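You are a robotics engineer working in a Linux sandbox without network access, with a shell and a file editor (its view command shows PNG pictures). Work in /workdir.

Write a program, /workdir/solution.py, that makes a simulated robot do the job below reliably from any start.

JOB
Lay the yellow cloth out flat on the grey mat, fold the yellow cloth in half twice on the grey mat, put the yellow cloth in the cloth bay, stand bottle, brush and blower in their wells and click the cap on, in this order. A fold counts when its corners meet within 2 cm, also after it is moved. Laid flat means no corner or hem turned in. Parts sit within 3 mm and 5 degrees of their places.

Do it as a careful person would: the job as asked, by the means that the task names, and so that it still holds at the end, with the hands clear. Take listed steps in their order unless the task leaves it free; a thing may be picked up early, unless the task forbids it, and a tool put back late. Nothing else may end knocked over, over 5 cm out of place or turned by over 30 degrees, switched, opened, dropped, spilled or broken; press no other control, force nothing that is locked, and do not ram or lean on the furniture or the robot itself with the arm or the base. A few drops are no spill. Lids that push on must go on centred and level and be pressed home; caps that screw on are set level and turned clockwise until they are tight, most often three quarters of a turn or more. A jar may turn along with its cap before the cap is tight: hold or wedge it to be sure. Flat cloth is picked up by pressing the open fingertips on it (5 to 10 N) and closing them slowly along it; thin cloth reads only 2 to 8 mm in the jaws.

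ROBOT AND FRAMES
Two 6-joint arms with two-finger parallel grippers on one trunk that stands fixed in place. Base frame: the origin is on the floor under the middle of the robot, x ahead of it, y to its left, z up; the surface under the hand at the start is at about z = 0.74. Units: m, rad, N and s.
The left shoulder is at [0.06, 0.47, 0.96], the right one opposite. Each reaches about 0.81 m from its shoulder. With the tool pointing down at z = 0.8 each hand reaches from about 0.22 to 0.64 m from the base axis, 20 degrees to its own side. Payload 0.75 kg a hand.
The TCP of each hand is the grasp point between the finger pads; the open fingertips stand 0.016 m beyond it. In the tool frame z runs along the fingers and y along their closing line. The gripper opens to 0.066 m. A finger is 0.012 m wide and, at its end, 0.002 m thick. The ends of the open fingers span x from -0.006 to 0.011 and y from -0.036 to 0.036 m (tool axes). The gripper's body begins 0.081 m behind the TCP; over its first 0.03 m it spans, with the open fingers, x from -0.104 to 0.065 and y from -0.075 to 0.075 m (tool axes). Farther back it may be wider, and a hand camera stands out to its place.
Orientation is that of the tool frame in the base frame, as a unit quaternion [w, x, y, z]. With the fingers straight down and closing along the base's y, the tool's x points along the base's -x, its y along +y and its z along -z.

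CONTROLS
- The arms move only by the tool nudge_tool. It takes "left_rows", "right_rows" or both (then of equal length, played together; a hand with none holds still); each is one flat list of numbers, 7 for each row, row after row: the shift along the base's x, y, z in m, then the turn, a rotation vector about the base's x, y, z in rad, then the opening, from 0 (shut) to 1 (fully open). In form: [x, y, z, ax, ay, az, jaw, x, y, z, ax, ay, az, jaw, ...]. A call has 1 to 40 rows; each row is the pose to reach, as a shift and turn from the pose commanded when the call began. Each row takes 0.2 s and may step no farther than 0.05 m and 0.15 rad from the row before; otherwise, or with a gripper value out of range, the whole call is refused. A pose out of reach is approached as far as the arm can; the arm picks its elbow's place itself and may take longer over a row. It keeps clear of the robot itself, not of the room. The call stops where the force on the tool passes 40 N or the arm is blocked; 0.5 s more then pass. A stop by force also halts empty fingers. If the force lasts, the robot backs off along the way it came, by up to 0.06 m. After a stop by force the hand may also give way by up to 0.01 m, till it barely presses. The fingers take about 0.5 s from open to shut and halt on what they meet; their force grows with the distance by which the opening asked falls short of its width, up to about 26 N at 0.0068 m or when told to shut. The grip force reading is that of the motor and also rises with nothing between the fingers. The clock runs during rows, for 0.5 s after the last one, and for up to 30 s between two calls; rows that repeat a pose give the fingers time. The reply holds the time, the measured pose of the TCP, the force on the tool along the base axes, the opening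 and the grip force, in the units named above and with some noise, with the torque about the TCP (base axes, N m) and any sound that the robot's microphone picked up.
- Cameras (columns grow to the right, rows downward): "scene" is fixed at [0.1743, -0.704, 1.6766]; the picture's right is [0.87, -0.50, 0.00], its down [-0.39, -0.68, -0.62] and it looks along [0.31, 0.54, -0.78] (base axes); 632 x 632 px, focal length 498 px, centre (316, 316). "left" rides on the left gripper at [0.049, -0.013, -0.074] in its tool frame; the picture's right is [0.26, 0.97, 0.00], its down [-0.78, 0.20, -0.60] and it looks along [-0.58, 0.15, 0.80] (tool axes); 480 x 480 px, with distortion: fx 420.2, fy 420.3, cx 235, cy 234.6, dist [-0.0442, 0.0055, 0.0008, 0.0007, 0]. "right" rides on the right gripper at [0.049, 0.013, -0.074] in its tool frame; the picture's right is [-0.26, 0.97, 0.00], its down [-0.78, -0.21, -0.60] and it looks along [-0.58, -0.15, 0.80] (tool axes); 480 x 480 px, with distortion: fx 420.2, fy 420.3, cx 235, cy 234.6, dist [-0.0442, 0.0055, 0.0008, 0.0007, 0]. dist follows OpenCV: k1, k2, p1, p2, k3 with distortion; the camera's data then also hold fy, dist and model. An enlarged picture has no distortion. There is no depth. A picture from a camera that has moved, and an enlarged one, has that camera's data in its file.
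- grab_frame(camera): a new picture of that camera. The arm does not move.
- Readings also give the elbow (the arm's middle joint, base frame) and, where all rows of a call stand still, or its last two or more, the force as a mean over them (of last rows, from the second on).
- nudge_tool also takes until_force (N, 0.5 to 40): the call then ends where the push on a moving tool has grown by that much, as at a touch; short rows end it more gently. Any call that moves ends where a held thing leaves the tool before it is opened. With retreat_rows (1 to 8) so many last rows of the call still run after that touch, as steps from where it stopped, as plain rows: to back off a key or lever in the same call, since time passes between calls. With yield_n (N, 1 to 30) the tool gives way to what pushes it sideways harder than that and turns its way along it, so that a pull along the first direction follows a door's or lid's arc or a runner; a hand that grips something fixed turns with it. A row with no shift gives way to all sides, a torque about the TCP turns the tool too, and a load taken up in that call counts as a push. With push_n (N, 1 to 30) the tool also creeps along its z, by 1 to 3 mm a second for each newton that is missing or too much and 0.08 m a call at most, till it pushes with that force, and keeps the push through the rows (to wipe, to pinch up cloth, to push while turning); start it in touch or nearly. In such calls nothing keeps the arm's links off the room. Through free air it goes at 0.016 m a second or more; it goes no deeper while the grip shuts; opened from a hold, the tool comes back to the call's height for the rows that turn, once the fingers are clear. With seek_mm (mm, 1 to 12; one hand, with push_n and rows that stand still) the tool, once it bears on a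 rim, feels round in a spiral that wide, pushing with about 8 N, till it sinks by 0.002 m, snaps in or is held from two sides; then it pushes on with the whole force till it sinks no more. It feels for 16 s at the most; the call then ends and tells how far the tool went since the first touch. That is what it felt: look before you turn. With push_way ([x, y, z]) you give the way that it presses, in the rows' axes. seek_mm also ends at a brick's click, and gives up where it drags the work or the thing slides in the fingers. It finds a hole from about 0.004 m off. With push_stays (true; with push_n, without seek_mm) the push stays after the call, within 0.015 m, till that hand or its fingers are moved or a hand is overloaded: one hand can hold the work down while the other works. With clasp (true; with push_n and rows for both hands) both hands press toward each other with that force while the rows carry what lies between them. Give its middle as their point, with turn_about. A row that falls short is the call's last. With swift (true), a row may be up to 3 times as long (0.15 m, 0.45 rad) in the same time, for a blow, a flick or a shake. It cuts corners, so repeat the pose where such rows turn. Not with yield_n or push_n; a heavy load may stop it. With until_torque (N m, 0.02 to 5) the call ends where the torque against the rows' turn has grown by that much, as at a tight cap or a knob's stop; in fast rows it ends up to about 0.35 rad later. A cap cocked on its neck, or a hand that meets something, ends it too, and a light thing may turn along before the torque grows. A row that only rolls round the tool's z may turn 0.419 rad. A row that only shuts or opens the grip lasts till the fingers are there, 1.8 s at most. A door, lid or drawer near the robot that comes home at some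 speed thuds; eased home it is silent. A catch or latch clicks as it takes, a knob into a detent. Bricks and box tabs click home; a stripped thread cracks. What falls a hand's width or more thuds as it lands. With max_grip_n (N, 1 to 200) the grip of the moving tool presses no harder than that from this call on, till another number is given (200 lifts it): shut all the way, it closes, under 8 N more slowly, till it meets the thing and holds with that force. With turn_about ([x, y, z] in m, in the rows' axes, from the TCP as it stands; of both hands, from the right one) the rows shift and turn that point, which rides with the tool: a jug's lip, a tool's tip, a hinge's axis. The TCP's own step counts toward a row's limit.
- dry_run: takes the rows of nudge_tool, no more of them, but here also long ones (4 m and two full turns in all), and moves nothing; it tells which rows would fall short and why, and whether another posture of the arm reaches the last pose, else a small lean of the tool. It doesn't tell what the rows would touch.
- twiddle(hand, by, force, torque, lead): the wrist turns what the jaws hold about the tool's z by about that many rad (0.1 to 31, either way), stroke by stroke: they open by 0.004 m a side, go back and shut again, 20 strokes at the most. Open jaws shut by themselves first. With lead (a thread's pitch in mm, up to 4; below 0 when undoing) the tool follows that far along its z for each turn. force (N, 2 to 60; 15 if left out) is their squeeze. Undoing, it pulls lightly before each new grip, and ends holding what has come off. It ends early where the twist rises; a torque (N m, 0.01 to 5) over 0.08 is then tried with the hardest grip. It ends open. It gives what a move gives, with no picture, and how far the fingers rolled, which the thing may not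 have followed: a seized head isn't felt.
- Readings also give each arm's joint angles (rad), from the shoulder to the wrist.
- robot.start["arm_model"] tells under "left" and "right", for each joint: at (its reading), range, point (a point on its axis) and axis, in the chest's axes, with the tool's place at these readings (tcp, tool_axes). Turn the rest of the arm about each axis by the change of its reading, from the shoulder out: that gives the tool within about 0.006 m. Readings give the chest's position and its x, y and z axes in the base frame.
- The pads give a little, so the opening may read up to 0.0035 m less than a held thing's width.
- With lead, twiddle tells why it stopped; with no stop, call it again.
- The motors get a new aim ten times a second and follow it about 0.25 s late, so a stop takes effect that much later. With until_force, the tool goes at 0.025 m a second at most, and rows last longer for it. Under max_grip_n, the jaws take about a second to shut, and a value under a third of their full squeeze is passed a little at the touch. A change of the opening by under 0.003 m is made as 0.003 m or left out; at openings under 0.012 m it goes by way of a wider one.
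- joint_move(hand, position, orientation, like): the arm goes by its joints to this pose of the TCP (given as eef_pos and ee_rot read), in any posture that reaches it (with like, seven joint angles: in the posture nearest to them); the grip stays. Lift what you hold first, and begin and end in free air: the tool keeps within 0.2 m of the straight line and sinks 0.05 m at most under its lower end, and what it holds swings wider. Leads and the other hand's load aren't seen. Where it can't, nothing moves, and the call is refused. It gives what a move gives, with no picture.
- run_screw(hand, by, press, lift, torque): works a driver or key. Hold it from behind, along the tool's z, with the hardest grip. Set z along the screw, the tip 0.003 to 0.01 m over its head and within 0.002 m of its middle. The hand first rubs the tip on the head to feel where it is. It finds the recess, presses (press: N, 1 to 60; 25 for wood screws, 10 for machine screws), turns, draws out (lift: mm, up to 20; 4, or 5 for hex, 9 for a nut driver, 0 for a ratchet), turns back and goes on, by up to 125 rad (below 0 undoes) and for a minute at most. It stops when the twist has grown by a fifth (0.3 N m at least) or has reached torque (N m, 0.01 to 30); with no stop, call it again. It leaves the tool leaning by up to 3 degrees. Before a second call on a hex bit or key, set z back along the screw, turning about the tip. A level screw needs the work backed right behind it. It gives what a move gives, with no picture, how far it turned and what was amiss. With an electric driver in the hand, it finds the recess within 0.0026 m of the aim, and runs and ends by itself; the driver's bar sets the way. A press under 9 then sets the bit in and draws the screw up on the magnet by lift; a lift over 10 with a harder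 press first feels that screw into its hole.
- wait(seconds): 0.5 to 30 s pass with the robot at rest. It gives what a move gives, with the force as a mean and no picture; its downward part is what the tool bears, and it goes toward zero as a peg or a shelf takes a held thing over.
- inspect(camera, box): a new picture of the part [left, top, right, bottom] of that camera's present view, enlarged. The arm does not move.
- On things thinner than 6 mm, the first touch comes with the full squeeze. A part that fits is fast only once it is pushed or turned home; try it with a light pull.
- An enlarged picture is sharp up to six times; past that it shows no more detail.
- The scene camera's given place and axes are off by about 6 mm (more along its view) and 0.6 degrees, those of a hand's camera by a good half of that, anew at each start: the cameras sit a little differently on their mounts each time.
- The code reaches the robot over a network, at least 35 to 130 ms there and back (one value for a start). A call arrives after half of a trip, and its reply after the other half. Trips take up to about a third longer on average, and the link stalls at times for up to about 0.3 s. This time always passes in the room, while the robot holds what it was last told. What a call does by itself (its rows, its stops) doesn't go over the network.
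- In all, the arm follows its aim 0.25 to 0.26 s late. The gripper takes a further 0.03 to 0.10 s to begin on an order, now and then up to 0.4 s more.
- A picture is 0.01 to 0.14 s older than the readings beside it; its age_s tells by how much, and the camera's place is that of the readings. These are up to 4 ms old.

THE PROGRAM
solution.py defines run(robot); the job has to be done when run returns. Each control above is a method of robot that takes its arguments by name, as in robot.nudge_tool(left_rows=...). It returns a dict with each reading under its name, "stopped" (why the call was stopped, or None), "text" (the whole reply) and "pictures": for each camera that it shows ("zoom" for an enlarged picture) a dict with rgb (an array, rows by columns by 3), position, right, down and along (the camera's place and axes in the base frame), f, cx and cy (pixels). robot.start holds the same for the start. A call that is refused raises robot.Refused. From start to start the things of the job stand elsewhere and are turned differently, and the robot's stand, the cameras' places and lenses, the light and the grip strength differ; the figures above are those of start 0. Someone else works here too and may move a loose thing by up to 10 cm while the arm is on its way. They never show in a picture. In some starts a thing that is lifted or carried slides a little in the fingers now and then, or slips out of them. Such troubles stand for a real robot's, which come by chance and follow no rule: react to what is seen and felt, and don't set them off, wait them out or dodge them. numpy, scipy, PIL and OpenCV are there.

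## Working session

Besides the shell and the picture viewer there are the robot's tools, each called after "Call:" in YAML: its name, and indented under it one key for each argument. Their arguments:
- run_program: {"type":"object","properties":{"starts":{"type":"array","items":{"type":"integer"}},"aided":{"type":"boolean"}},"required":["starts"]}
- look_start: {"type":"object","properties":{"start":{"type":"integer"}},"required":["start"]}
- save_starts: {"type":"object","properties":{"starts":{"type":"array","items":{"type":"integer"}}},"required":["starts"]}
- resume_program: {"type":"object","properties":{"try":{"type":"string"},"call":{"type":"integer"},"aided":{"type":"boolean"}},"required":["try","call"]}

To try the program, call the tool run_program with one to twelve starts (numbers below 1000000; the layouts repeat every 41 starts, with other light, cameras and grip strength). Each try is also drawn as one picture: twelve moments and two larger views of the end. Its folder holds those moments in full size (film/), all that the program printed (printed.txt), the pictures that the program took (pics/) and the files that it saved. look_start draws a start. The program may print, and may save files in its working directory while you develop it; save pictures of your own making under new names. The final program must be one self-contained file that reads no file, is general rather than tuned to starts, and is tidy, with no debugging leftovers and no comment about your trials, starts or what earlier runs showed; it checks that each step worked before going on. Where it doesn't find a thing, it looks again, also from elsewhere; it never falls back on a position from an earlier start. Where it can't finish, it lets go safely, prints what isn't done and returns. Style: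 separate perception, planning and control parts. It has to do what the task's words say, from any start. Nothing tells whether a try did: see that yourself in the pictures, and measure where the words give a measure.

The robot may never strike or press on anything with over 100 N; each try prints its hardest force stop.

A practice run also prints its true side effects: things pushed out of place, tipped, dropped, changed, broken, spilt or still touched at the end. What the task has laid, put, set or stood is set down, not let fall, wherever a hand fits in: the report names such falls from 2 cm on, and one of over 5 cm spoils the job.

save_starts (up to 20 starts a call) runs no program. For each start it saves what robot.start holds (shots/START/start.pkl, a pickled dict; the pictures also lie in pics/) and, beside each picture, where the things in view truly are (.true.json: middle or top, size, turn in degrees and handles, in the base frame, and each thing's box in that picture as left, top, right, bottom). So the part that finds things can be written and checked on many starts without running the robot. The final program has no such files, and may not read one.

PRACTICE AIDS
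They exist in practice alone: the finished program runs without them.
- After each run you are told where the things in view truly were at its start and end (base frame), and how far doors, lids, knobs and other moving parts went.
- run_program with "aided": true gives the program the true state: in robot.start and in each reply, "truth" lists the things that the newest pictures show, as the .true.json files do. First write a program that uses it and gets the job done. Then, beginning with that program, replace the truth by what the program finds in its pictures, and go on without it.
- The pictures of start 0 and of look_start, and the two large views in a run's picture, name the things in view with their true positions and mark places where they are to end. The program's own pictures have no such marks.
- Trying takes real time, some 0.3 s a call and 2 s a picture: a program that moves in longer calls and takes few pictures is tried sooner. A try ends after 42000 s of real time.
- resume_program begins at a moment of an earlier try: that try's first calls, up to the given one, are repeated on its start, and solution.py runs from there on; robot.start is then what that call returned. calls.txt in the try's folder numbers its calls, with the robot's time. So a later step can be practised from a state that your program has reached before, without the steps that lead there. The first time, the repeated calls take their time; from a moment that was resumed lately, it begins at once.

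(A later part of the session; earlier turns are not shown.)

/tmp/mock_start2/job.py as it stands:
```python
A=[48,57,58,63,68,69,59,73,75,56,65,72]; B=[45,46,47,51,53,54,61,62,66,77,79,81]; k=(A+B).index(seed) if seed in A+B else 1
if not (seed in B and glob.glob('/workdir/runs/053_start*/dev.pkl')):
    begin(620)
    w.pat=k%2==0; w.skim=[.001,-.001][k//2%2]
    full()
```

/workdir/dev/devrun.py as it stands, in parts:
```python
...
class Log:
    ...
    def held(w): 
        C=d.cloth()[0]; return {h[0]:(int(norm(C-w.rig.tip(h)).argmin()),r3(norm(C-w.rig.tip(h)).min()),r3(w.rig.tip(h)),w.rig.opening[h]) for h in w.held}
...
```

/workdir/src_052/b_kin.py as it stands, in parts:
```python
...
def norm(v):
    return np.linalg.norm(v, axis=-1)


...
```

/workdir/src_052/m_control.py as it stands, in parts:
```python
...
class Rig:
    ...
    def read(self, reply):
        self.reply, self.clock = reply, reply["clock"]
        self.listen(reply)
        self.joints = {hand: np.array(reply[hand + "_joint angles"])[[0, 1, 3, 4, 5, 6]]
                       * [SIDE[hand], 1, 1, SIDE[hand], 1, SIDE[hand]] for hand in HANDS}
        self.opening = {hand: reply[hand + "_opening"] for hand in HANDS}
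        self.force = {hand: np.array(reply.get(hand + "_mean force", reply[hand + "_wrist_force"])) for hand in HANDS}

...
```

```bash
cd /workdir/dev; cat > f1tab.py <<'E'
"""fold 1: where the error comes from"""
import re,sys,glob,numpy as np
def ev(s): return eval(s)
rows=[]
for run in sys.argv[1:]:
  for f in sorted(glob.glob(f'/workdir/runs/{run}_start*/log.txt')):
    L=open(f).read().split('\n')
    import pickle
    D=pickle.load(open(f.replace('log.txt','dev.pkl'),'rb'))
    for i,l in enumerate(L):
        if 'FLAT after' not in l: continue
        n=int(l.split()[0][1:]); C=[e for e in D['events'] if e['kind']=='outline' and e['n']<=n][-1]['C']*1000
        try:
            seg=L[i:i+14]; g=lambda k:[x for x in seg if f'] {k} ' in x]
            cmd=ev(g('pinch')[0].split('pinch ',1)[1]); s=g('pinched')[0].split('pinched ',1)[1]; held=ev(s[:s.index('}')+1]); K=np.array(ev(s[s.index('}')+1:])[0])
            s=g('hang')[0].split('hang ',1)[1]; hh=ev(s[:s.index('}')+1]); H=np.array(ev(s[s.index('}')+1:])[0])
            F=np.array(ev(g('released')[0].split('released ',1)[1])[0])
        except Exception as e: print(f,'skip',repr(e)); continue
        o=np.argsort(C[:,1]); out=f.split('/')[-2].replace('start','')+' skew %5s'%l.split('skew ')[1].split()[0]
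        for h,p in (('r',o[:2]),('l',o[2:])):
            p=p[np.argsort(C[p,0])]; u=(C[p[1]]-C[p[0]]); u[2]=0; side=np.linalg.norm(u); u/=side; mid=C[p].mean(0); tip=np.array(held[h][2])
            d=np.linalg.norm((K[p]-tip)[:,:2],axis=1); dh=np.linalg.norm(H[p]-hh[h][2],axis=1)
            out+=' | %s side %3d z %2d %2d cmd %3d tip %3d moved %3d %3d jaw %.1f diff %3d hang %3d sum %3d end %3d %3d'%(h,side,*(C[p,2]-740),(np.array(cmd[h][0])-mid)@u,(tip-mid)@u,(K-C)[p[0]]@u,-(K-C)[p[1]]@u,held[h][3]*1000,d[1]-d[0],dh[1]-dh[0],dh.sum(),*(F[p[1]]-F[p[0]])[[1,0]])
        print(out)
E
python f1tab.py 051 052 053
```

```text
051_19 skew   1.3 | r side 314 z  4  1 cmd   2 tip   5 moved  19  12 jaw 2.2 diff  -3 hang -10 sum 271 end  -5  -6 | l side 313 z  5  1 cmd   2 tip   2 moved  16  11 jaw 2.2 diff  -1 hang   0 sum 291 end   5   1
051_20 skew   0.9 | r side 312 z  1 10 cmd   2 tip   3 moved  18  13 jaw 2.3 diff  -1 hang  -6 sum 272 end  -4  -4 | l side 314 z  5  1 cmd   2 tip   5 moved  18  11 jaw 2.3 diff  -4 hang  -1 sum 292 end   3   1
051_24 skew  -0.1 | r side 308 z  3  9 cmd   6 tip  12 moved  20   7 jaw 2.2 diff -11 hang -10 sum 266 end  -5   1 | l side 313 z  5  5 cmd   3 tip   4 moved  15  13 jaw 2.2 diff  -6 hang  -1 sum 292 end   4   6
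051_26 skew   1.1 | r side 316 z  1  5 cmd   3 tip   7 moved  21   9 jaw 2.2 diff  -2 hang  -6 sum 274 end   4   2 | l side 312 z  3  6 cmd   1 tip   6 moved  19   7 jaw 2.2 diff   0 hang   0 sum 295 end   8   1
051_29 skew   1.0 | r side 318 z  3  1 cmd   2 tip   4 moved  20  12 jaw 2.3 diff  -1 hang  -6 sum 274 end   0  -1 | l side 314 z  8  1 cmd   3 tip   4 moved  19  10 jaw 2.3 diff   0 hang  -1 sum 292 end   4  -4
051_30 skew  -0.2 | r side 310 z  1  1 cmd   0 tip   2 moved  20  13 jaw 2.4 diff   3 hang   0 sum 265 end   1   2 | l side 312 z  6  3 cmd   1 tip   4 moved  15  10 jaw 2.4 diff  -4 hang   0 sum 293 end   5   0
051_31 skew   0.5 | r side 313 z  1  3 cmd   3 tip   8 moved  22   7 jaw 2.2 diff  -1 hang  -8 sum 272 end  -4   2 | l side 313 z  4  2 cmd   3 tip   6 moved  20   9 jaw 2.2 diff  -2 hang  -1 sum 288 end   5   1
051_32 skew   2.4 | r side 303 z  2  2 cmd   9 tip  13 moved  20   9 jaw 2.4 diff -15 hang -12 sum 263 end  -5 -17 | l side 317 z  1  1 cmd   0 tip   3 moved  18  13 jaw 2.4 diff  -2 hang   0 sum 293 end   9   0
051_34 skew   1.6 | r side 300 z  4  1 cmd   4 tip   7 moved  15  13 jaw 2.4 diff -12 hang  -5 sum 265 end  13  -9 | l side 315 z  1  9 cmd   0 tip   4 moved  21  10 jaw 2.0 diff   0 hang   2 sum 290 end  13  -9
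052_0 skew   0.6 | r side 316 z  1  8 cmd   3 tip   5 moved  22  11 jaw 2.6 diff   0 hang  -6 sum 272 end   2   0 | l side 312 z  6  7 cmd   1 tip   7 moved  20   6 jaw 2.3 diff  -1 hang   0 sum 294 end   9   0
052_0 skew   0.5 | r side 316 z  3  2 cmd   0 tip   2 moved  18  12 jaw 2.6 diff   0 hang  -7 sum 275 end   0  -4 | l side 317 z  4  4 cmd   2 tip   5 moved  20  10 jaw 2.3 diff  -1 hang   0 sum 291 end   6   0
052_1 skew   1.0 | r side 312 z  1  7 cmd   4 tip   7 moved  18   8 jaw 2.1 diff  -4 hang  -6 sum 273 end  -2  -2 | l side 317 z  3  1 cmd   0 tip   3 moved  17  12 jaw 2.4 diff  -1 hang   1 sum 296 end   4   1
052_16 skew   0.3 | r side 313 z  7 12 cmd   0 tip   6 moved  23   7 jaw 2.3 diff   2 hang  -8 sum 269 end   0  -2 | l side 310 z  3  6 cmd   1 tip   2 moved  17  11 jaw 2.3 diff   0 hang   0 sum 291 end   4   2
052_2 skew  -0.8 | r side 313 z  1  4 cmd   1 tip   2 moved  16  13 jaw 2.3 diff  -2 hang  -6 sum 269 end  -2   1 | l side 309 z  4  1 cmd   2 tip   5 moved  14  13 jaw 2.0 diff  -9 hang  -5 sum 289 end   2   6
052_27 skew   0.1 | r side 313 z  5  6 cmd   1 tip   5 moved  19   9 jaw 2.4 diff   0 hang   1 sum 278 end  10  -4 | l side 313 z 17  4 cmd   0 tip   3 moved  20  11 jaw 2.0 diff   1 hang   1 sum 292 end   7  -1
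052_29 skew   0.6 | r side 314 z  1  6 cmd   2 tip   4 moved  19   9 jaw 2.3 diff   0 hang  -6 sum 275 end   1   2 | l side 311 z  5  1 cmd  -1 tip   0 moved  13  12 jaw 2.6 diff   0 hang   0 sum 293 end   7   6
052_3 skew   0.9 | r side 315 z  2  3 cmd   3 tip   8 moved  22  10 jaw 2.5 diff  -5 hang  -6 sum 270 end  -5   2 | l side 313 z 10  1 cmd   2 tip   3 moved  15  13 jaw 2.2 diff  -4 hang   0 sum 290 end   9   4
052_33 skew   1.1 | r side 317 z  1  6 cmd   4 tip   9 moved  22  10 jaw 2.5 diff  -7 hang  -7 sum 274 end  -2   2 | l side 311 z  6  8 cmd   1 tip   1 moved  13  13 jaw 2.5 diff  -3 hang  -1 sum 295 end   3   1
052_7 skew  -2.0 | r side 314 z  1  5 cmd   3 tip   3 moved  16  13 jaw 2.3 diff  -2 hang  -8 sum 269 end  -5  -1 | l side 301 z  4 19 cmd   7 tip   9 moved  15  14 jaw 2.3 diff -19 hang -12 sum 280 end -11  19
052_9 skew  -1.6 | r side 309 z  1  1 cmd   0 tip   0 moved  14  15 jaw 2.3 diff  -1 hang  -6 sum 267 end   1   2 | l side 313 z  4  6 cmd   2 tip   7 moved  19   8 jaw 2.3 diff  -4 hang   0 sum 293 end   4   3
053_48 skew  -0.7 | r side 315 z  1  5 cmd   2 tip   6 moved  30  20 jaw 2.7 diff  -1 hang -20 sum 273 end -20  12 | l side 310 z  4 14 cmd   5 tip   7 moved  18   9 jaw 2.3 diff  -6 hang  -2 sum 282 end   3  19
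053_57 skew   0.7 | r side 313 z  1  7 cmd   2 tip   4 moved  16  13 jaw 8.0 diff  -4 hang  -3 sum 272 end  -2  -5 | l side 313 z  4 10 cmd   4 tip   7 moved  19   7 jaw 2.3 diff  -4 hang  -2 sum 296 end   0  -4
053_58 skew   0.3 | r side 309 z  9  1 cmd   0 tip   3 moved  18  12 jaw 2.4 diff  -1 hang   3 sum 264 end  14  -6 | l side 303 z  1  2 cmd   0 tip   4 moved  17   4 jaw 2.2 diff   2 hang   2 sum 286 end   8  -7
053_59 skew   0.9 | r side 315 z  1  7 cmd   3 tip   8 moved  18  18 jaw 6.3 diff -16 hang -30 sum 250 end -27  10 | l side 313 z  5  1 cmd   3 tip   3 moved  15   9 jaw 2.4 diff  -1 hang   0 sum 295 end   3   8
053_63 skew  -1.1 | r side 306 z  1 10 cmd   1 tip   6 moved  18  32 jaw 1.6 diff -26 hang -27 sum 274 end -21  22 | l side 307 z  8  6 cmd   6 tip   7 moved  22  15 jaw 2.4 diff  -9 hang  -9 sum 278 end  -6  20
053_65 skew   0.1 | r side 314 z  1  5 cmd   0 tip   2 moved  15  15 jaw 2.4 diff  -4 hang  -7 sum 264 end   4  -6 | l side 311 z  5  9 cmd   5 tip   7 moved  15  28 jaw 2.1 diff -27 hang -18 sum 278 end -14  -4
053_68 skew   0.7 | r side 314 z  7  6 cmd   2 tip   6 moved  20   9 jaw 2.5 diff  -3 hang  -1 sum 280 end   2 -12 | l side 311 z 10  5 cmd   5 tip   5 moved   8  17 jaw 2.2 diff -20 hang -24 sum 291 end -22 -15
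053_72 skew   0.1 | r side 316 z  1  5 cmd   2 tip   5 moved  18  13 jaw 2.2 diff  -6 hang  -8 sum 271 end  -5   2 | l side 312 z  6  9 cmd   3 tip   5 moved  15  11 jaw 2.2 diff  -6 hang   0 sum 295 end   9   8
053_73 skew   0.1 | r side 310 z  1  5 cmd   1 tip   3 moved  15   9 jaw 2.7 diff   0 hang   0 sum 269 end   9  -4 | l side 305 z  9 16 cmd   9 tip  14 moved  38  12 jaw 1.9 diff  -4 hang -22 sum 270 end -15  -3
053_75 skew  -0.2 | r side 312 z  1  1 cmd   0 tip   3 moved  17  12 jaw 2.2 diff   0 hang  -4 sum 274 end  -5   2 | l side 311 z  7  1 cmd   5 tip   8 moved  14  22 jaw 2.2 diff -24 hang -20 sum 276 end -14   1
```

```bash
cd /workdir; diff src_052/n_cloth.py src/n_cloth.py | head -40; for s in 48 63 73 59; do n=$(grep "FLAT" runs/053_start$s/log.txt | head -1 | sed 's/\[\([0-9]*\).*/\1/'); echo "== $s $n"; awk -v n=$n '$1>n && $1<n+12' runs/053_start$s/trace.txt | cut -c1-260; done
```

```text
47c47
<                 if angle is not None and angle > 2.1:
---
>                 if angle is not None and angle > (2.27 if view.camera == "scene" else 2.53):
56c56
<         return self.rig.opening[hand] > 0.0006
---
>         return 0.0006 < self.rig.opening[hand] < 0.012
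100c100
<         rig.play({hand: np.array(track) for hand, track in tracks.items()}, jaws, **options)
---
>         return rig.play({hand: np.array(track) for hand, track in tracks.items()}, jaws, **options)
200,204c200
<         options = [(tip.score * freshness(tip, self.worn) * np.exp(-0.3 * plan[1]) * (1.3 if hand == "right" else 1), hand, tip)
<                    for tip in outline.tips for hand in HANDS for plan in [plan_tip_pinch(self.room, hand, tip)] if plan]
<         if not options:
<             raise Failed("no corner of the cloth is in reach")
<         _, hand, tip = max(options, key=lambda option: option[0])
---
>         hand, tip = first_corner(self.room, outline, self.worn)
251,252c247,250
<         elif outline.area > 0.42 * CLOTH_SIDE ** 2 and Sheet(outline).sides.min() < 0.18 and Sheet(outline).ragged < 0.02:
<             candidates = []  # it lies doubled, and would stay so between two hands
---
>         elif self.opposite:
>             candidates = apex_candidates(outline, self.worn)
>         elif not self.worn or Sheet(outline).excess(CLOTH_SIDE, STRIP_WIDTH) < 0.03:
>             candidates = []  # an untouched heap, or doubled cloth that would stay so between two hands
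254c252
<             candidates = apex_candidates(outline, self.worn) if self.opposite else edge_candidates(outline, self.worn, self.turned)
---
>             candidates = edge_candidates(outline, self.worn, self.turned)
311c309
<         draws, unskews, way, laid_skew = 0, 0, 1, None
---
>         draws, unskews, way, laid_skew, curled = 0, 0, 1, None, 0
318,320c316,317
<             if square and square.support > 0.6:
<                 ears = self.turned_in(square)
<                 faults += ears if draws < 3 else []
== 48 398
399 533.0 {'left_rows': 23, 'right_rows': 23} ('l', [512, 115, 805], [3, -1, 4], 0.0661) ('r', [513, -179, 812], [3, 2, 4], 0.0657) 
402 534.7 {'left_rows': 4, 'right_rows': 4} ('l', [507, 111, 768], [0, 0, 4], 0.0361) ('r', [512, -177, 773], [-1, -1, 3], 0.0365) 
403 535.7 {'left_rows': 2, 'right_rows': 2} ('l', [510, 114, 766], [-3, 2, 3], 0.0361) ('r', [512, -178, 771], [-3, -2, 4], 0.0365) 
404 536.6 {'left_rows': 2} ('l', [508, 112, 767], [-13, 11, 2], 0.0361) ('r', [512, -178, 771], [-2, -2, 3], 0.0365) 
405 537.6 {'left_rows': 2, 'right_rows': 2} ('l', [510, 113, 755], [-5, 4, 6], 0.0361) ('r', [515, -178, 762], [3, 3, 4], 0.0365) 
406 538.8 {'left_rows': 3, 'right_rows': 3, 'push_n': 6.0, 'push_way': [0, 0, -1]} ('l', [511, 112, 755], [-2, 2, 9], 0.0361) ('r', [516, -177, 759], [-3, -2, 11], 0.0369) 
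407 546.0 {'left_rows': 6, 'right_rows': 6} ('l', [511, 110, 755], [3, -3, 10], 0.0023) ('r', [517, -177, 759], [3, 1, 13], 0.0027) 
408 547.3 {'left_rows': 4, 'right_rows': 4} ('l', [507, 113, 760], [5, -5, -6], 0.0023) ('r', [514, -179, 762], [13, 9, -6], 0.0023) 
409 552.3 {'left_rows': 21, 'right_rows': 21} ('l', [300, 35, 938], [-4, 13, -2], 0.0023) ('r', [596, 27, 932], [-6, -6, 2], 0.0023) 
== 63 178
179 315.8 {'left_rows': 28, 'right_rows': 28} ('l', [455, 9, 813], [4, -4, 4], 0.0656) ('r', [461, -291, 806], [2, 1, 5], 0.066) 
182 317.6 {'left_rows': 4, 'right_rows': 4} ('l', [453, 0, 778], [-15, 16, 4], 0.0368) ('r', [459, -292, 772], [1, 1, 5], 0.036) 
183 318.6 {'left_rows': 2, 'right_rows': 2} ('l', [456, -2, 776], [-2, 1, 3], 0.0368) ('r', [460, -290, 770], [-8, -3, 4], 0.036) 
184 319.6 {'left_rows': 2, 'right_rows': 2} ('l', [455, 2, 775], [-8, 9, 3], 0.0368) ('r', [460, -291, 768], [-10, -4, 2], 0.036) 
185 320.7 {'left_rows': 2, 'right_rows': 2} ('l', [454, -1, 766], [-8, 10, 4], 0.0368) ('r', [461, -290, 758], [-4, -2, 5], 0.036) 
186 321.9 {'left_rows': 3, 'right_rows': 3, 'push_n': 6.0, 'push_way': [0, 0, -1]} ('l', [455, -4, 766], [-7, 9, 10], 0.0368) ('r', [462, -290, 757], [-7, -4, 13], 0.036) 
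187 328.9 {'left_rows': 6, 'right_rows': 6} ('l', [456, -6, 766], [-1, 2, 9], 0.0024) ('r', [464, -288, 758], [-5, -1, 12], 0.0016) 
188 330.3 {'left_rows': 4, 'right_rows': 4} ('l', [454, -2, 767], [16, -17, -5], 0.0024) ('r', [459, -290, 761], [3, 1, -6], 0.0016) 
189 335.5 {'left_rows': 21, 'right_rows': 21} ('l', [299, 48, 935], [9, -14, 0], 0.0024) ('r', [579, 42, 939], [-8, -8, 1], 0.0016) 
== 73 172
173 278.5 {'left_rows': 23, 'right_rows': 23} ('l', [425, 91, 811], [3, -3, 5], 0.0661) ('r', [425, -197, 809], [2, 2, 4], 0.0661) 
176 280.6 {'left_rows': 5, 'right_rows': 5} ('l', [428, 84, 771], [-12, 12, 4], 0.0361) ('r', [426, -197, 769], [1, 1, 4], 0.0361) 
177 281.7 {'left_rows': 2} ('l', [430, 84, 770], [11, -12, -3], 0.0361) ('r', [426, -197, 769], [2, 1, 4], 0.0361) 
178 282.7 {'left_rows': 2} ('l', [425, 86, 764], [8, -9, -6], 0.0361) ('r', [425, -197, 769], [3, 2, 3], 0.0361) 
179 283.7 {'left_rows': 2, 'right_rows': 2} ('l', [429, 86, 762], [-12, 12, 5], 0.0361) ('r', [425, -196, 760], [3, 2, 3], 0.0361) 
180 285.0 {'left_rows': 3, 'right_rows': 3, 'push_n': 6.0, 'push_way': [0, 0, -1]} ('l', [432, 85, 759], [-12, 12, 10], 0.0361) ('r', [426, -195, 757], [-2, -4, 15], 0.0361) 
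181 292.2 {'left_rows': 6, 'right_rows': 6} ('l', [434, 84, 759], [-2, 1, 9], 0.0019) ('r', [426, -194, 757], [-3, -2, 15], 0.0027) 
182 293.7 {'left_rows': 4, 'right_rows': 4} ('l', [431, 86, 763], [8, -9, -6], 0.0019) ('r', [422, -197, 761], [5, 3, -6], 0.0027) 
183 299.1 {'left_rows': 23, 'right_rows': 23} ('l', [287, 49, 938], [-3, 9, -1], 0.0019) ('r', [559, 58, 942], [-11, -14, -1], 0.0027) 
== 59 167
168 277.7 {'left_rows': 22, 'right_rows': 22} ('l', [468, 59, 804], [3, -3, 3], 0.066) ('r', [474, -233, 808], [1, 2, 4], 0.0657) 
171 279.4 {'left_rows': 4, 'right_rows': 4} ('l', [467, 57, 769], [-11, 12, 3], 0.036) ('r', [472, -232, 771], [-1, 1, 4], 0.0366) 
172 280.4 {'left_rows': 2, 'right_rows': 2} ('l', [469, 55, 766], [-13, 13, 3], 0.036) ('r', [476, -232, 769], [-10, -6, 4], 0.0366) 
173 281.4 {'right_rows': 2} ('l', [469, 55, 766], [-12, 12, 3], 0.036) ('r', [471, -231, 768], [-3, -1, 3], 0.0366) 
174 282.4 {'left_rows': 2, 'right_rows': 2} ('l', [467, 54, 757], [5, -5, 5], 0.036) ('r', [474, -231, 758], [1, 0, 5], 0.0366) 
175 284.1 {'left_rows': 3, 'right_rows': 3, 'push_n': 6.0, 'push_way': [0, 0, -1]} ('l', [468, 54, 757], [-1, 3, 10], 0.036) ('r', [476, -230, 757], [-1, -2, 15], 0.036) 
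176 291.2 {'left_rows': 6, 'right_rows': 6} ('l', [467, 53, 757], [-2, 4, 10], 0.0024) ('r', [477, -228, 757], [-6, -4, 13], 0.0063) 
177 292.6 {'left_rows': 4, 'right_rows': 4} ('l', [465, 54, 761], [8, -9, -6], 0.0024) ('r', [473, -230, 760], [10, 6, -6], 0.0024) 
178 297.5 {'left_rows': 21, 'right_rows': 21} ('l', [307, 47, 936], [8, -14, 1], 0.0024) ('r', [575, 51, 936], [-12, -16, 0], 0.0024) 
```

```bash
cd /workdir; cat src/m_control.py
```

```text
# ======================================================================================================
# Control: moving the arms and taking pictures
# ======================================================================================================
class Rig:
    """The robot. It follows paths of joint readings, with each joint's aim led by its sag and friction."""
    ROW_TIME, ROW_SHIFT, ROW_TURN, CALL_ROWS = 0.2, 0.048, 0.145, 40

    def __init__(self, robot):
        self.robot = robot
        self.calibration = self.room = None
        self.slack = {hand: np.zeros(6) for hand in HANDS}  # where each aim lies within its joint's friction, -1 to 1
        self.load = {hand: None for hand in HANDS}
        self.sounds = []
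        self.read(robot.start)
        self.jaw = {hand: float(np.clip(self.opening[hand] / JAW_SPAN, 0, 1)) for hand in HANDS}

    def read(self, reply):
        self.reply, self.clock = reply, reply["clock"]
        self.listen(reply)
        self.joints = {hand: np.array(reply[hand + "_joint angles"])[[0, 1, 3, 4, 5, 6]]
                       * [SIDE[hand], 1, 1, SIDE[hand], 1, SIDE[hand]] for hand in HANDS}
        self.opening = {hand: reply[hand + "_opening"] for hand in HANDS}
        self.force = {hand: np.array(reply.get(hand + "_mean force", reply[hand + "_wrist_force"])) for hand in HANDS}

    def listen(self, reply):
        if reply.get("heard"):
            self.sounds.append(str(reply["heard"]))

    def arm(self, hand):
        return self.calibration.arm[hand] if self.calibration else ArmModel(hand, np.zeros(18))

    def tool(self, hand):
        return self.arm(hand).tool(self.joints[hand])

    def tip(self, hand):
        return self.tool(hand)(TIP)

    def view(self, camera, picture):
        view = View(camera, picture, self.joints, self.opening)
        if self.calibration:
            view.pose = self.calibration.camera_pose(view)
        return view

    def look(self, camera, box=None):
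        if box is None:
            reply = self.robot.grab_frame(camera=camera)
        else:
            reply = self.robot.inspect(camera=camera, box=[int(round(edge)) for edge in box])
        self.listen(reply)
        return self.view(camera, next(iter(reply["pictures"].values())))

    def magnify(self, view, point):
        """An enlarged picture of a point that the camera's last picture shows."""
        middle = np.clip(view.project(point), 40, view.size - 41)
        return self.look(view.camera, [*(middle - 40), *(middle + 40)])

    def wait(self, seconds):
        self.read(self.robot.wait(seconds=seconds))

    def aim(self, hand, q):
        sag, friction = servo_lead(hand, q)
        return q + sag + 0.9 * friction * self.slack[hand]

    def timed(self, paths, speed):
        """The paths at one point a row, eased in and out."""
        costs = []
        for hand, path in paths.items():
            poses = [forward(hand, q) for q in path]
            gaps = np.array([a.gap(b) for a, b in zip(poses, poses[1:])])
            costs += [gaps[:, 0] / speed, gaps[:, 1] / min(0.65, 8 * speed), np.abs(np.diff(path, axis=0)).max(1) / 0.9]
        clock = np.r_[0, np.cumsum(np.max(costs, 0) / self.ROW_TIME + 1e-6)]
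        ramp = 2.5 if speed > 0.06 else 1.0
        for count in range(1, 2000):
            pace = np.minimum(1, np.minimum(np.arange(count) + 1, count - np.arange(count)) / ramp)
            if pace.sum() >= clock[-1]:
                break
        places = np.interp(np.cumsum(pace) / pace.sum() * clock[-1], clock, np.arange(len(clock)))
        return {hand: resample(path, places) for hand, path in paths.items()}

    def play(self, tracks, jaws=None, **options):
        """Send the hands through joint readings, one a row. `jaws`: an opening for each row, by hand."""
        count = len(next(iter(tracks.values())))
        aims = {}
        for hand, track in tracks.items():
            last = self.joints[hand]
            aims[hand] = [np.r_[self.aim(hand, last), self.jaw[hand]]]
            for q, jaw in zip(track, (jaws or {}).get(hand, [self.jaw[hand]] * count)):
                self.slack[hand] = np.clip(self.slack[hand] + (q - last) / 0.0012, -1, 1)
                aims[hand].append(np.r_[self.aim(hand, q), jaw])
                last = q
        places = [0.0]
        for k in range(count):
            gaps = np.array([forward(hand, rows[k]).gap(forward(hand, rows[k + 1])) for hand, rows in aims.items()])
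            pieces = int((gaps / [self.ROW_SHIFT, self.ROW_TURN]).max()) + 1
            places += list(k + np.arange(1, pieces + 1) / pieces)
        aims = {hand: resample(rows, places) for hand, rows in aims.items()}
        for first in range(0, len(places) - 1, self.CALL_ROWS):
            rows = {}
            for hand, part in aims.items():
                origin = forward(hand, part[first])
                rows[hand] = [(pose.p - origin.p, rot_log(pose.r @ origin.r.T), row[6])
                              for row in part[first + 1:first + 1 + self.CALL_ROWS] for pose in [forward(hand, row)]]
            if self.send(rows, **options):
                break
        return self.reply["stopped"]

    def send(self, rows, **options):
        """One call with rows of (shift, turn, opening) by hand. Gives why it was stopped, or None."""
        flat = {hand + "_rows": [float(v) for shift, turn, jaw in part for v in (*shift, *turn, np.clip(jaw, 0, 1))]
                for hand, part in rows.items()}
        self.read(self.robot.nudge_tool(**flat, **options))
        for hand, part in rows.items():
            self.jaw[hand] = float(part[-1][2])
        return self.reply["stopped"]

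    def follow(self, paths, speed=0.2, hold=0, jaws=None, **options):
        """Follow paths together; `jaws` are openings taken up on the way."""
        tracks = {hand: np.vstack([track] + [track[-1]] * hold) for hand, track in self.timed(stretch_paths(paths), speed).items()}
        rows = {hand: [jaw] * len(tracks[hand]) for hand, jaw in (jaws or {}).items()}
        return self.play(tracks, rows, **options)

    def glide(self, poses, speed=0.15, **options):
        """Move along straight lines. `poses`: for each hand a list of the same length."""
        last, counts = {hand: self.tool(hand) for hand in poses}, []
        for stage in zip(*poses.values()):
            counts.append(max(steps_between(last[hand], pose) for hand, pose in zip(poses, stage)))
            last = dict(zip(poses, stage))
        paths = {hand: straight_path(self.arm(hand), self.joints[hand], way, counts) for hand, way in poses.items()}
        if any(path is None for path in paths.values()):
            raise Failed("a pose is out of reach")
        return self.follow(paths, speed, **options)

    def shift(self, shifts, speed, jaws=None):
        """Shift each hand by the first of its shifts that it can reach; failing that, as far as the arm gets."""
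        poses = {hand: next(([pose] for by in options for pose in [self.tool(hand).shifted(by)]
                             if straight_path(self.arm(hand), self.joints[hand], [pose]) is not None), None)
                 for hand, options in shifts.items()}
        try:
            if None not in poses.values():
                return self.glide(poses, speed, jaws=jaws)
        except Failed:
            pass
        return self.send({hand: [(t * options[0], LEVEL, (jaws or self.jaw)[hand]) for t in np.linspace(0.2, 1, 5)]
                          for hand, options in shifts.items()})

    def withdraw(self, hands, by=0.055):
        """Draw the hands back along their fingers, and towards their shoulders if reach demands it."""
        self.shift({hand: [by * (share * unit(at_height(SHOULDER[hand] - tool.p, 0)) - tool.r[:, 2]) for share in np.arange(0, 1.6, 0.2)]
                    for hand in hands for tool in [self.tool(hand)]}, 0.08)

    def route(self, goals):
        """Stages of paths to the goals: both hands at once if they pass each other, else one after the other."""
        choices = [tee(free_paths(self.room, hand, self.joints[hand], goal, self.opening[hand], self.load[hand]), 1)[0]
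                   for hand, goal in goals.items()]
        least = min(0.02, self.room.arms_apart(self.joints) - 0.003, self.room.arms_apart({**self.joints, **goals}) - 0.003)
        for count in (1, None):
            for paths in product(*(islice(copy(choice), count) for choice in choices)):
                paths = dict(zip(goals, paths))
                for groups in ([list(goals)], [[hand] for hand in goals], [[hand] for hand in reversed(goals)]):
                    joints, stages, gap = dict(self.joints), [], np.inf
                    for group in groups:
                        stages.append(stretch_paths({hand: paths[hand] for hand in group}))
                        for step in zip(*stages[-1].values()):
                            joints.update(zip(group, step))
                            gap = min(gap, self.room.arms_apart(joints))
                    if gap >= least:
                        return stages
        return None

    def travel(self, goals, speed=0.22, jaws=None, **options):
        """Go to joint readings by a free way, if need be by way of the resting poses."""
        if not goals:
            return
        stages = self.route(goals)
        for hand in goals:
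            detour = None if stages else self.route({hand: resting_joints(self.room, hand)})
            if detour:
                self.follow(detour[0], speed)
                stages = self.route(goals)
        if not stages:
            raise Failed("the arms have no free way")
        for stage in stages:
            if self.follow(stage, speed, jaws={hand: jaw for hand, jaw in (jaws or {}).items() if hand in stage}, **options):
                raise Failed("an arm was stopped on its way: " + self.reply["stopped"])

    def settle(self, poses, within=0.001, tries=4):
        """Correct the hands' poses in free air until they are there."""
        for _ in range(tries):
            goals = {hand: self.arm(hand).joints(pose, self.joints[hand]) for hand, pose in poses.items()
                     if np.dot(self.tool(hand).gap(pose), [1, 0.06]) > within}
            goals = {hand: np.array([q, q]) for hand, q in goals.items() if q is not None}
            if not goals:
                break
            self.play(goals)

    def grip(self, jaws, rows=1, **options):
        """Bring the jaws to these openings, evenly over so many rows, with the arms still."""
        return self.send({hand: [(np.zeros(3), np.zeros(3), value) for value in np.linspace(self.jaw[hand], jaw, rows + 1)[1:]]
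                          for hand, jaw in jaws.items()}, **options)

    def sight(self, targets, distance, **how):
        """Pictures of a target from each named hand."""
        goals = {}
        for hand, target in targets.items():
            others = {**self.joints, **goals} if goals or len(targets) == 1 else None
            goal = plan_view(self.room, hand, target, distance, others, load=self.load[hand], **how)
            if goal is not None:
                goals[hand] = goal
        return self.look_from(goals)

    def look_from(self, goals):
        """Take the hands to these joint readings, and a picture from each."""
        self.travel(goals, hold=1, jaws={hand: 1.0 for hand in goals if self.load[hand] is None})
        return [self.learn(hand) for hand in goals]

    def learn(self, hand):
        """A picture from a hand. As long as the case is untouched, it also improves the calibration."""
        view = self.look(hand)
        if self.room.pushed_case is None:
            self.calibration.add(view)
        return view

    def rest(self, *hands):
        self.travel({hand: resting_joints(self.room, hand) for hand in hands})
```

```bash
cd /workdir; grep -l -i "stow\|BAY" runs/*/job.py 2>/dev/null | sed 's/runs.//; s/_start.*//' | uniq -c | tr '\n' ';'; echo; grep -h "BAY" runs/0[0-4]*/log.txt runs/05[01]*/log.txt 2>/dev/null | cut -c1-150 | head -30; ls runs | sed 's/_.*//' | uniq -c | awk '{printf "%s:%s ",$2,$1}'; cat src/d_cloth.py
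```

```text
004:1 005:3 006:2 007:1 008:1 009:4 010:6 011:1 012:1 013:1 014:1 015:1 016:1 017:1 018:1 019:12 020:12 021:1 022:1 023:1 024:1 025:1 026:1 027:1 028:1 029:12 030:1 031:1 032:1 033:1 034:1 035:1 036:1 037:1 038:1 039:1 040:1 041:1 042:1 043:1 044:12 045:12 046:12 047:12 048:12 049:12 050:1 051:12 052:12 053:12 # ======================================================================================================
# Perception: the leaflet and the cloth
# ======================================================================================================
def ground_grid(corner, shape, cell, z):
    return at_height(np.asarray(corner) + cell * np.stack(np.indices(shape), -1), z)


def top_view(view, ground, arms):
    """The colours that a picture has at these points, and where it shows them unhidden by the robot."""
    pixels = view.project(ground)
    clear = view.shows(ground, 2) & (sample(robot_mask(view, arms).astype(np.float32), pixels) < 0.01)
    return sample(view.colours(), pixels), clear


def is_yellow(colours):
    red, blue = colours[..., 0], colours[..., 1]
    return (blue < -0.36) & (red > -0.08) & (red < 0.45)


def side_offset(view, corner, way, outward):
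    """How far outside of a far corner the cloth's side runs, if any of it shows between the fingers; or None."""
    along, out = np.meshgrid(np.arange(-0.03, 0.02, 0.001), np.arange(-0.03, 0.03, 0.001))
    ground = at_height(corner + along[..., None] * way + out[..., None] * outward, TABLE + 0.005)
    cloth = ndimage.binary_opening(is_yellow(sample(view.colours(), view.project(ground))) & view.shows(ground, 2))
    return np.percentile(np.where(cloth, out, -1).max(0)[cloth.any(0)], 80) if cloth.sum() > 30 else None


def find_leaflet(views, calibration):
    """The frame at the middle of the leaflet's foot, with x into the leaflet; None if it is not seen."""
    cell, corner, shape = 0.005, np.array([-0.05, -0.6]), (120, 240)
    ground = calibration.mat(ground_grid(corner, shape, cell, TABLE))
    white, seen = np.zeros(shape, np.float32), np.zeros(shape, np.float32)
    for view in views:
        colours, clear = top_view(view, ground, calibration.arm)
        table = table_colour(colours[clear])
        if table is not None:
            red, blue, light = (colours - table).transpose(2, 0, 1)
            white += clear & (red > 0.1) & (blue < -0.1) & (blue > -0.6) & (light > 0.05)
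            seen += clear
    white /= np.maximum(seen, 1)
    local = ground_grid(-cell * np.array([20, 52]), (41, 105), cell, 0.0)
    best = (0.25, None)
    for yaw in np.radians(np.arange(-24, 25, 1.0)):
        x, y = (local @ rot_z(yaw))[..., :2].transpose(2, 0, 1)
        pattern = np.where((x > -0.02) & (x < 0.015) & (np.abs(y) < LEAFLET_HALF + 0.03), -1.0, 0.0)
        pattern[(x > 0) & (x < 0.015) & (np.abs(y) < LEAFLET_HALF)] = 1
        scores = cv2.matchTemplate(white, pattern.astype(np.float32), cv2.TM_CCORR) / (pattern > 0).sum()
        if scores.max() > best[0]:
            index = np.array(np.unravel_index(scores.argmax(), scores.shape))
            best = (scores.max(), calibration.mat @ Pose(at_height(corner + cell * (index + [20, 52]), 0.0), rot_z(yaw)))
    return best[1]


class Tip:
    """A point where the cloth's outline turns sharply; `angles` are taken over 12, 30 and 70 mm of the outline."""

    def __init__(self, index, point, out, angles):
        self.index, self.point, self.out, self.angles = index, point, out, angles
        near, middle, far = np.degrees(angles)
        self.square = near < 125 and abs(middle - 90) < 22 and far > 65
        sharp = np.clip((150 - near) / 45, 0.1, 1)
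        self.score = sharp * np.clip((135 - middle) / 35, 0.05, 1) * np.clip((150 - far) / 50, 0.2, 1)
        self.depth = np.interp(middle, [50, 80], [0.014, 0.018])  # how far in it is pinched, and with what opening
        self.opening = np.clip(2 * self.depth * np.tan(min(angles[1], 2.0) / 2) + 0.016, 0.028, 0.046)


class Outline:
    """The cloth's outline on a level plane: what is yellow in every picture that shows it."""
    CELL, CORNER, SHAPE = 0.002, np.array([0.17, -0.75]), (360, 720)

    def __init__(self, views, calibration, z=TABLE + 0.002, detail=None):
        """With `detail`, only the surroundings of that point are traced, on a finer grid."""
        if detail is not None:
            self.CELL, self.CORNER, self.SHAPE = 0.0005, detail[:2] - 0.04, (160, 160)
        ground = ground_grid(self.CORNER, self.SHAPE, self.CELL, z)
        on_table = calibration.mat.inv()(ground)[..., 0] > -MAT_HALF - 0.022
        seen, cloth, vivid = np.zeros(self.SHAPE, bool), on_table, np.zeros(self.SHAPE, bool)
        for view in views:
            colours, clear = top_view(view, ground, calibration.arm)
            yellow = is_yellow(colours)
            seen, cloth, vivid = seen | clear, cloth & (yellow | ~clear), vivid | (clear & yellow & (colours[..., 1] < -0.7))
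        labels, count = ndimage.label(ndimage.binary_closing(cloth & seen))
        sizes = ndimage.sum(vivid, labels, np.arange(1, count + 1))
        self.found = count > 0 and sizes.max() > 25
        if not self.found:
            return
        self.mask = ndimage.binary_fill_holes(labels == sizes.argmax() + 1)
        self.area = self.mask.sum() * self.CELL ** 2
        self.centre = ground[self.mask].mean(0)
        contours = cv2.findContours(self.mask.astype(np.uint8), cv2.RETR_EXTERNAL, cv2.CHAIN_APPROX_NONE)[0]
        cells = max(contours, key=len)[:, 0, ::-1]
        rim = ndimage.gaussian_filter1d(cells.astype(float), 0.8, axis=0, mode="wrap")
        lengths = np.r_[0, np.cumsum(norm(np.diff(np.vstack([rim, rim[:1]]), axis=0)))]
        rim = resample(np.vstack([rim, rim[:1]]), np.interp(np.arange(0, lengths[-1], 1.0), lengths, np.arange(len(lengths))))
        self.known = ~ndimage.binary_dilation(~seen, iterations=3)[tuple(np.round(rim).astype(int).T)]
        self.points = at_height(self.CORNER + self.CELL * rim, TABLE)
        self.angles = [self.inner_angles(reach) for reach in (0.012, 0.03, 0.07)]
        self.tips = self.find_tips()

    def inner_angles(self, reach):
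        steps = int(round(reach / self.CELL))
        back, on = (unit(np.roll(self.points, s, 0) - self.points) for s in (steps, -steps))
        return np.arctan2(np.cross(on, back)[:, 2], (on * back).sum(1)) % (2 * np.pi), back, on

    def tip_at(self, index):
        _, back, on = self.angles[1]
        return Tip(index, self.points[index], -unit(back[index] + on[index]), [angles[0][index] for angles in self.angles])

    def find_tips(self):
        near, middle, _ = (angles[0] for angles in self.angles)
        turn = near + 0.5 * middle
        clear = ndimage.minimum_filter1d(self.known, 7, mode="wrap")
        peaks = (turn == ndimage.minimum_filter1d(turn, 17, mode="wrap")) & (near < 2.55) & (middle < 2.6) & clear
        return [self.tip_at(index) for index in np.flatnonzero(peaks)]

    def tip_near(self, point):
        """The best tip near a point, or else the nearest place on the outline."""
        near = [tip for tip in self.tips if norm(tip.point - at_height(point, TABLE)) < 0.04]
        return max(near, key=lambda tip: tip.score) if near else self.tip_at(norm(self.points - point).argmin())

    def tip_towards(self, way):
        return self.tip_near(self.points[(self.points @ way).argmax()])

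    def gaps(self):
        """The middle of each stretch of the outline that no picture showed, the longest first."""
        labels, count = ndimage.label(~self.known)
        stretches = sorted((self.points[labels == k + 1] for k in range(count)), key=len, reverse=True)
        return [stretch.mean(0) for stretch in stretches if len(stretch) > 4]

    def offset(self, point, outward, reach=0.02):
        """How far outside of a point the outline runs, over `reach` to each side of it; None if it is not seen there."""
        offsets = (self.points[self.known] - point if self.found else np.zeros((0, 3))) @ np.column_stack([outward, np.cross(UP, outward)])
        near = (np.abs(offsets) < [0.028, reach]).all(1)
        return np.median(offsets[near, 0]) if near.sum() > 0.5 * reach / self.CELL else None

    def corner(self, guess, a, b):
        """Where the edges that face the directions a and b meet, near a guess; None if they are not seen there."""
        offsets = [self.offset(guess - 0.03 * other, outward) for outward, other in ((a, b), (b, a))]
        return None if None in offsets else guess + offsets[0] * a + offsets[1] * b

    def bluntness(self, corner):
        """The sharpest angle near a corner; None if it is not all seen. A turned-in corner leaves two blunt ones."""
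        near = norm(self.points - corner) < 0.024 if self.found else np.zeros(0, bool)
        return self.inner_angles(0.005)[0][near].min() if near.sum() > 20 and self.known[near].all() else None

    def overlap(self, earlier):
        """The share of what is seen of this outline that runs along an earlier one."""
        if not self.found:
            return 0.0
        return np.mean(norm(self.points[self.known, None] - earlier.points).min(1) < 0.008) if self.known.any() else 1.0

    def between(self, a, b):
        """The outline from tip a to tip b, counter-clockwise."""
        return np.roll(self.points, -a.index, 0)[:(b.index - a.index) % len(self.points) + 1]


class Sheet:
    """Four straight edges fitted to an outline. Corners: near right, far right, far left, near left."""

    def __init__(self, outline):
        points = outline.points[outline.known]
        box = at_height(cv2.boxPoints(cv2.minAreaRect(points[:, :2].astype(np.float32))), TABLE)
        corners = box[np.argsort([bearing(corner - box.mean(0)) for corner in box])]
        for _ in range(3):
            starts, ways = corners, unit(np.roll(corners, -1, 0) - corners)
            offsets = np.einsum("nkj,kj->nk", points[:, None] - starts, np.cross(ways, UP))
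            owner, lines = np.abs(offsets).argmin(1), []
            for k in range(4):
                side = points[owner == k] if (owner == k).sum() > 5 else np.roll(corners, -k, 0)[:2]
                vx, vy, x, y = cv2.fitLine((side[:, :2] * 1000).astype(np.float32), cv2.DIST_HUBER, 1.5, 0.01, 0.001)[:, 0]
                lines.append(np.cross([x / 1000, y / 1000, 1], [vx, vy, 0]))
            meetings = np.cross(np.roll(lines, 1, 0), lines)
            if np.abs(meetings[:, 2]).min() > 0.5:
                corners = at_height(meetings[:, :2] / meetings[:, 2:], TABLE)
        self.corners, self.centre = corners, corners.mean(0)
        self.sides = norm(np.roll(corners, -1, 0) - corners)  # right, far, left, near
        self.across = unit(corners[2] + corners[3] - corners[0] - corners[1])
        self.ahead = np.cross(self.across, UP)
        self.ragged = np.abs(offsets).min(1).max()  # the outline's largest departure from the edges
        self.blunt = np.array([norm(points - corner).min() for corner in corners])  # what each corner lacks

    def excess(self, deep, wide):
        """How far the outline is from that of evenly folded cloth of this size."""
        return max(np.abs(self.sides - [deep, wide, deep, wide]).max(), 1.4 * self.ragged)


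class Square:
    """What the whole cloth would cover, laid along as much of the outline as it can be; it may be a little skew.

    Corners: near right, far right, far left, near left. The rim has 16 places from each corner on."""

    def __init__(self, outline, trusted=np.zeros(3)):
        """The edge that faces the direction `trusted` is preferred."""
        points, middles = outline.points[outline.known] - outline.centre, np.arange(-0.08, 0.08, 0.001)

        def two_edges(angle):
            along = points @ heading(angle) - middles[:, None]
            beyond = np.abs(along) - CLOTH_SIDE / 2 + 0.002
            scores = (np.exp(-(beyond / 0.005) ** 2) * (1 + 0.3 * np.sign(along) * (heading(angle) @ trusted))
                      - np.clip(beyond / 0.008 - 1, 0, 1)).sum(1)
            return scores.max(), angle, middles[scores.argmax()]
        yaw = max(np.radians(np.arange(-45, 45, 1.5)), key=lambda angle: two_edges(angle)[0] + two_edges(angle + np.pi / 2)[0])
        scores, angles, offsets = np.transpose([max(two_edges(yaw + quarter + more) for more in np.radians(np.arange(-5, 5.1, 0.25)))
                                                for quarter in (0, np.pi / 2)])
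        self.support = scores.sum() * outline.CELL / (4 * CLOTH_SIDE)  # the share of its rim that the outline follows
        signs = np.array([[-1, -1], [1, -1], [1, 1], [-1, 1]])
        self.corners = outline.centre + at_height((offsets + CLOTH_SIDE / 2 * signs) @ np.linalg.inv([heading(a)[:2] for a in angles]).T, 0)
        self.corners[:, 2] = TABLE
        self.pose = Pose(self.corners.mean(0), rot_z(angles.mean() - np.pi / 4))
        self.skew = angles[1] - angles[0] - np.pi / 2  # above zero, the near right and far left corners are too far apart
        self.rim = np.linspace(self.corners, np.roll(self.corners, -1, 0), 16, endpoint=False).transpose(1, 0, 2).reshape(-1, 3)
        self.lack = norm(self.rim[:, None] - outline.points).min(1)  # how far each place on the rim is from the cloth

    def faults(self, allowed):
        """The corners, and the worst place of each edge between them, where cloth is lacking."""
        edges = [first + 3 + self.lack[first + 3:first + 14].argmax() for first in (0, 16, 32, 48)]
        return ([place for place in (0, 16, 32, 48) if self.lack[place] > allowed + 0.001]
                + [place for place in edges if self.lack[place] > allowed and 3 < place % 16 < 13])

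    def outward(self, place):
        corner = 16 * (place // 16)
        return unit((self.rim[place] if place == corner else self.rim[corner + 8]) - self.pose.p)
```

```bash
cd /workdir; for r in runs/0{2[1-8],3[0-9],4[0-3]}_* runs/050_*; do echo "$r $(head -1 $r/printed.txt | cut -c1-60) | $(grep real $r/printed.txt) | $(head -2 $r/calls.txt | tr '\n' ' ' | cut -c1-110) | $(wc -l < $r/calls.txt) | $(stat -c %y $r/film.png | cut -c12-19) $(head -1 $r/log.txt | cut -c1-14)"; done; sed -n 1,57p src/a_head.py
```

```text
runs/021_start2 /workdir/queue/2_a.py 08:04:52 | real 1 | 1 4.1 s nudge_tool 2 4.1 s grab_frame  | 65 | 00:00:00 [1 103] ERR [(
runs/022_start2 /workdir/queue/2_b.py 08:05:29 | real 1 | 1 4.1 s nudge_tool 2 4.1 s grab_frame  | 65 | 00:00:00 [1 103] ERR [(
runs/023_start2 /workdir/queue/2_a.py 08:06:13 | real 948 | 1 4.1 s nudge_tool 2 4.1 s grab_frame  | 119 | 00:00:00 [7 107] outlin
runs/024_start2 /workdir/queue/2_c.py 08:30:53 | real 1 | 1 4.1 s nudge_tool 2 4.1 s grab_frame  | 91 | 00:00:00 [1 148] ERR [(
runs/025_start2 /workdir/queue/2_a.py 08:33:44 | real 860 | 1 4.1 s nudge_tool 2 4.1 s grab_frame  | 141 | 00:00:00 [6 152] outlin
runs/026_start2 /workdir/queue/2_a.py 08:52:56 | real 289 | 1 4.1 s nudge_tool 2 4.1 s grab_frame  | 121 | 00:00:00 [8 176] off -4
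runs/027_start2 /workdir/queue/2_b.py 08:59:35 | real 339 | 1 4.1 s nudge_tool 2 4.1 s grab_frame  | 121 | 00:00:00 [6 174] off -4
runs/028_start2 /workdir/queue/2_a.py 09:09:03 | real 1047 | 1 4.1 s nudge_tool 2 4.1 s grab_frame  | 142 | 00:00:00 [8 176] off -4
runs/030_start2 /workdir/queue/2_a.py 11:59:07 | real 421 | 1 4.1 s nudge_tool 2 4.1 s grab_frame  | 112 | 00:00:00 [6 152] outlin
runs/031_start2 /workdir/queue/2_a.py 12:15:42 | real 188 | 1 4.1 s nudge_tool 2 4.1 s grab_frame  | 133 | 00:00:00 [1 188] stack 
runs/032_start2 /workdir/queue/2_a.py 12:20:48 | real 1 | 1 4.1 s nudge_tool 2 4.1 s grab_frame  | 91 | 00:00:00 [1 148] [[626,
runs/033_start2 /workdir/queue/2_a.py 12:21:32 | real 95 | 1 4.1 s nudge_tool 2 4.1 s grab_frame  | 110 | 00:00:00 [1 148] [[626,
runs/034_start2 /workdir/queue/2_a.py 12:36:49 | real 1 | 1 4.1 s nudge_tool 2 4.1 s grab_frame  | 65 | 00:00:00 [1 103] [[314,
runs/035_start2 /workdir/queue/2_a.py 12:39:56 | real 220 | 1 4.1 s nudge_tool 2 4.1 s grab_frame  | 104 | 00:00:00 [1 103] [[314,
runs/036_start2 /workdir/queue/2_a.py 12:46:55 | real 87 | 1 4.1 s nudge_tool 2 4.1 s grab_frame  | 104 | 00:00:00 [8 163] stroke
runs/037_start2 /workdir/queue/2_a.py 12:50:40 | real 13 | 1 4.1 s nudge_tool 2 4.1 s grab_frame  | 110 | 00:00:00 [6 176] outlin
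runs/038_start2 /workdir/queue/2_a.py 12:51:38 | real 237 | 1 4.1 s nudge_tool 2 4.1 s grab_frame  | 141 | 00:00:00 [6 176] outlin
runs/039_start2 /workdir/queue/2_a.py 12:58:00 | real 89 | 1 4.1 s nudge_tool 2 4.1 s grab_frame  | 120 | 00:00:00 [6 176] outlin
runs/040_start2 /workdir/queue/2_a.py 13:13:33 | real 322 | 1 4.1 s nudge_tool 2 4.1 s grab_frame  | 128 | 00:00:00 [6 152] outlin
runs/041_start2 /workdir/queue/2_a.py 13:26:39 | real 180 | 1 4.1 s nudge_tool 2 4.1 s grab_frame  | 146 | 00:00:00 [2 192] pulled
runs/042_start2 /workdir/queue/2_a.py 13:36:05 | real 293 | 1 4.1 s nudge_tool 2 4.1 s grab_frame  | 147 | 00:00:00 [4 185]  touch
runs/043_start2 /workdir/queue/2_a.py 13:47:12 | real 424 | 1 4.1 s nudge_tool 2 4.1 s grab_frame  | 155 | 00:00:00 [4 185]  touch
runs/050_start3 /workdir/queue/3_a.py 22:37:59 | real 1149 | 1 4.7 s nudge_tool 2 4.8 s grab_frame  | 204 | 00:00:00 [7 203] outlin
"""Pack the screen cleaning kit: spread and fold the cloth, stow it, stand the parts, click the cap on.

The file has five parts: the known shapes, kinematics, perception, planning, and control with the job itself.
All poses are true poses in a frame whose table top is z = TABLE; the arms' readings are mapped into it by a
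calibration that the program makes from its own pictures.
"""
from copy import copy
from itertools import islice, permutations, product, tee

import cv2
import numpy as np
from scipy import ndimage
from scipy.optimize import least_squares
from scipy.spatial.transform import Rotation

HANDS = ("left", "right")
UP = np.array([0.0, 0.0, 1.0])

# ======================================================================================================
# Known shapes (m)
# ======================================================================================================
TABLE = 0.74
BOARD_TOP = 0.748
BAY_FLOOR = 0.752
CASE_TOP = 0.776
MAT_HALF = 0.2
CLOTH_SIDE = 0.315
STRIP_WIDTH = 0.153  # of the cloth folded once
LEAFLET_HALF, LEAFLET_LEAN, LEAFLET_TOP = 0.21, 0.35, TABLE + 0.27
PLATFORM_FRONT, PLATFORM_TOP = 0.21, 0.835  # the robot's own platform
# In the case's frame the origin is the middle of the cloth bay and x points to the wells.
BOARD_BOX = (-0.176, 0.164, -0.13, 0.13)
CASE_BOX = (-0.102, 0.160, -0.103, 0.103)
BAY_HALF = 0.099
BLOCK_BOX = (0.099, 0.157, -0.1, 0.1)
WELLS = {"bottle": (0.128, 0.062, 0.0168), "brush": (0.128, 0.004, 0.0103), "blower": (0.128, -0.058, 0.0208)}
# The parts are solids of revolution. Rings from the foot up: height, radius, and the colour from there to the next ring.
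PROFILES = {
    "bottle": [(0, 0.0148, "white"), (0.0015, 0.016, "white"), (0.03, 0.016, "teal"), (0.0665, 0.016, "white"),
               (0.073, 0.016, "white"), (0.0792, 0.0128, "white"), (0.0793, 0.0092, "white"), (0.0913, 0.0092, "white"),
               (0.0914, 0.006, "white"), (0.098, 0.006, "white"), (0.1025, 0.003, None)],
    "brush": [(0, 0.0084, "red"), (0.0012, 0.0095, "red"), (0.0474, 0.0095, "steel"), (0.0576, 0.0089, "bristle"),
              (0.0785, 0.0118, "bristle"), (0.084, 0.008, None)],
    "blower": [(0, 0.018, "black"), (0.0025, 0.02, "black"), (0.044, 0.02, "black"), (0.056, 0.017, "black"),
               (0.066, 0.0067, "orange"), (0.076, 0.0043, "orange"), (0.1, 0.002, None)],
    "cap": [(0, 0.012, "teal"), (0.028, 0.012, None)]}
CAP_SEAT = 0.0792  # the height of the cap's rim on the bottle

JAW_SPAN = 0.066
TIP = np.array([0.004, 0.0, 0.016])  # middle of the fingertips in the tool frame
# Outline of the open +y finger as its camera sees it: inner edge, tip, outer edge.
FINGER = np.array([[-0.0211, 0.0379, -0.0455], [-0.0002, 0.0323, 0.0143], [0.0094, 0.0323, 0.0143],
                   [0.0094, 0.0347, 0.0143], [0.0186, 0.0533, -0.0305]])


class Failed(Exception):
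    """A step could not be done."""
```

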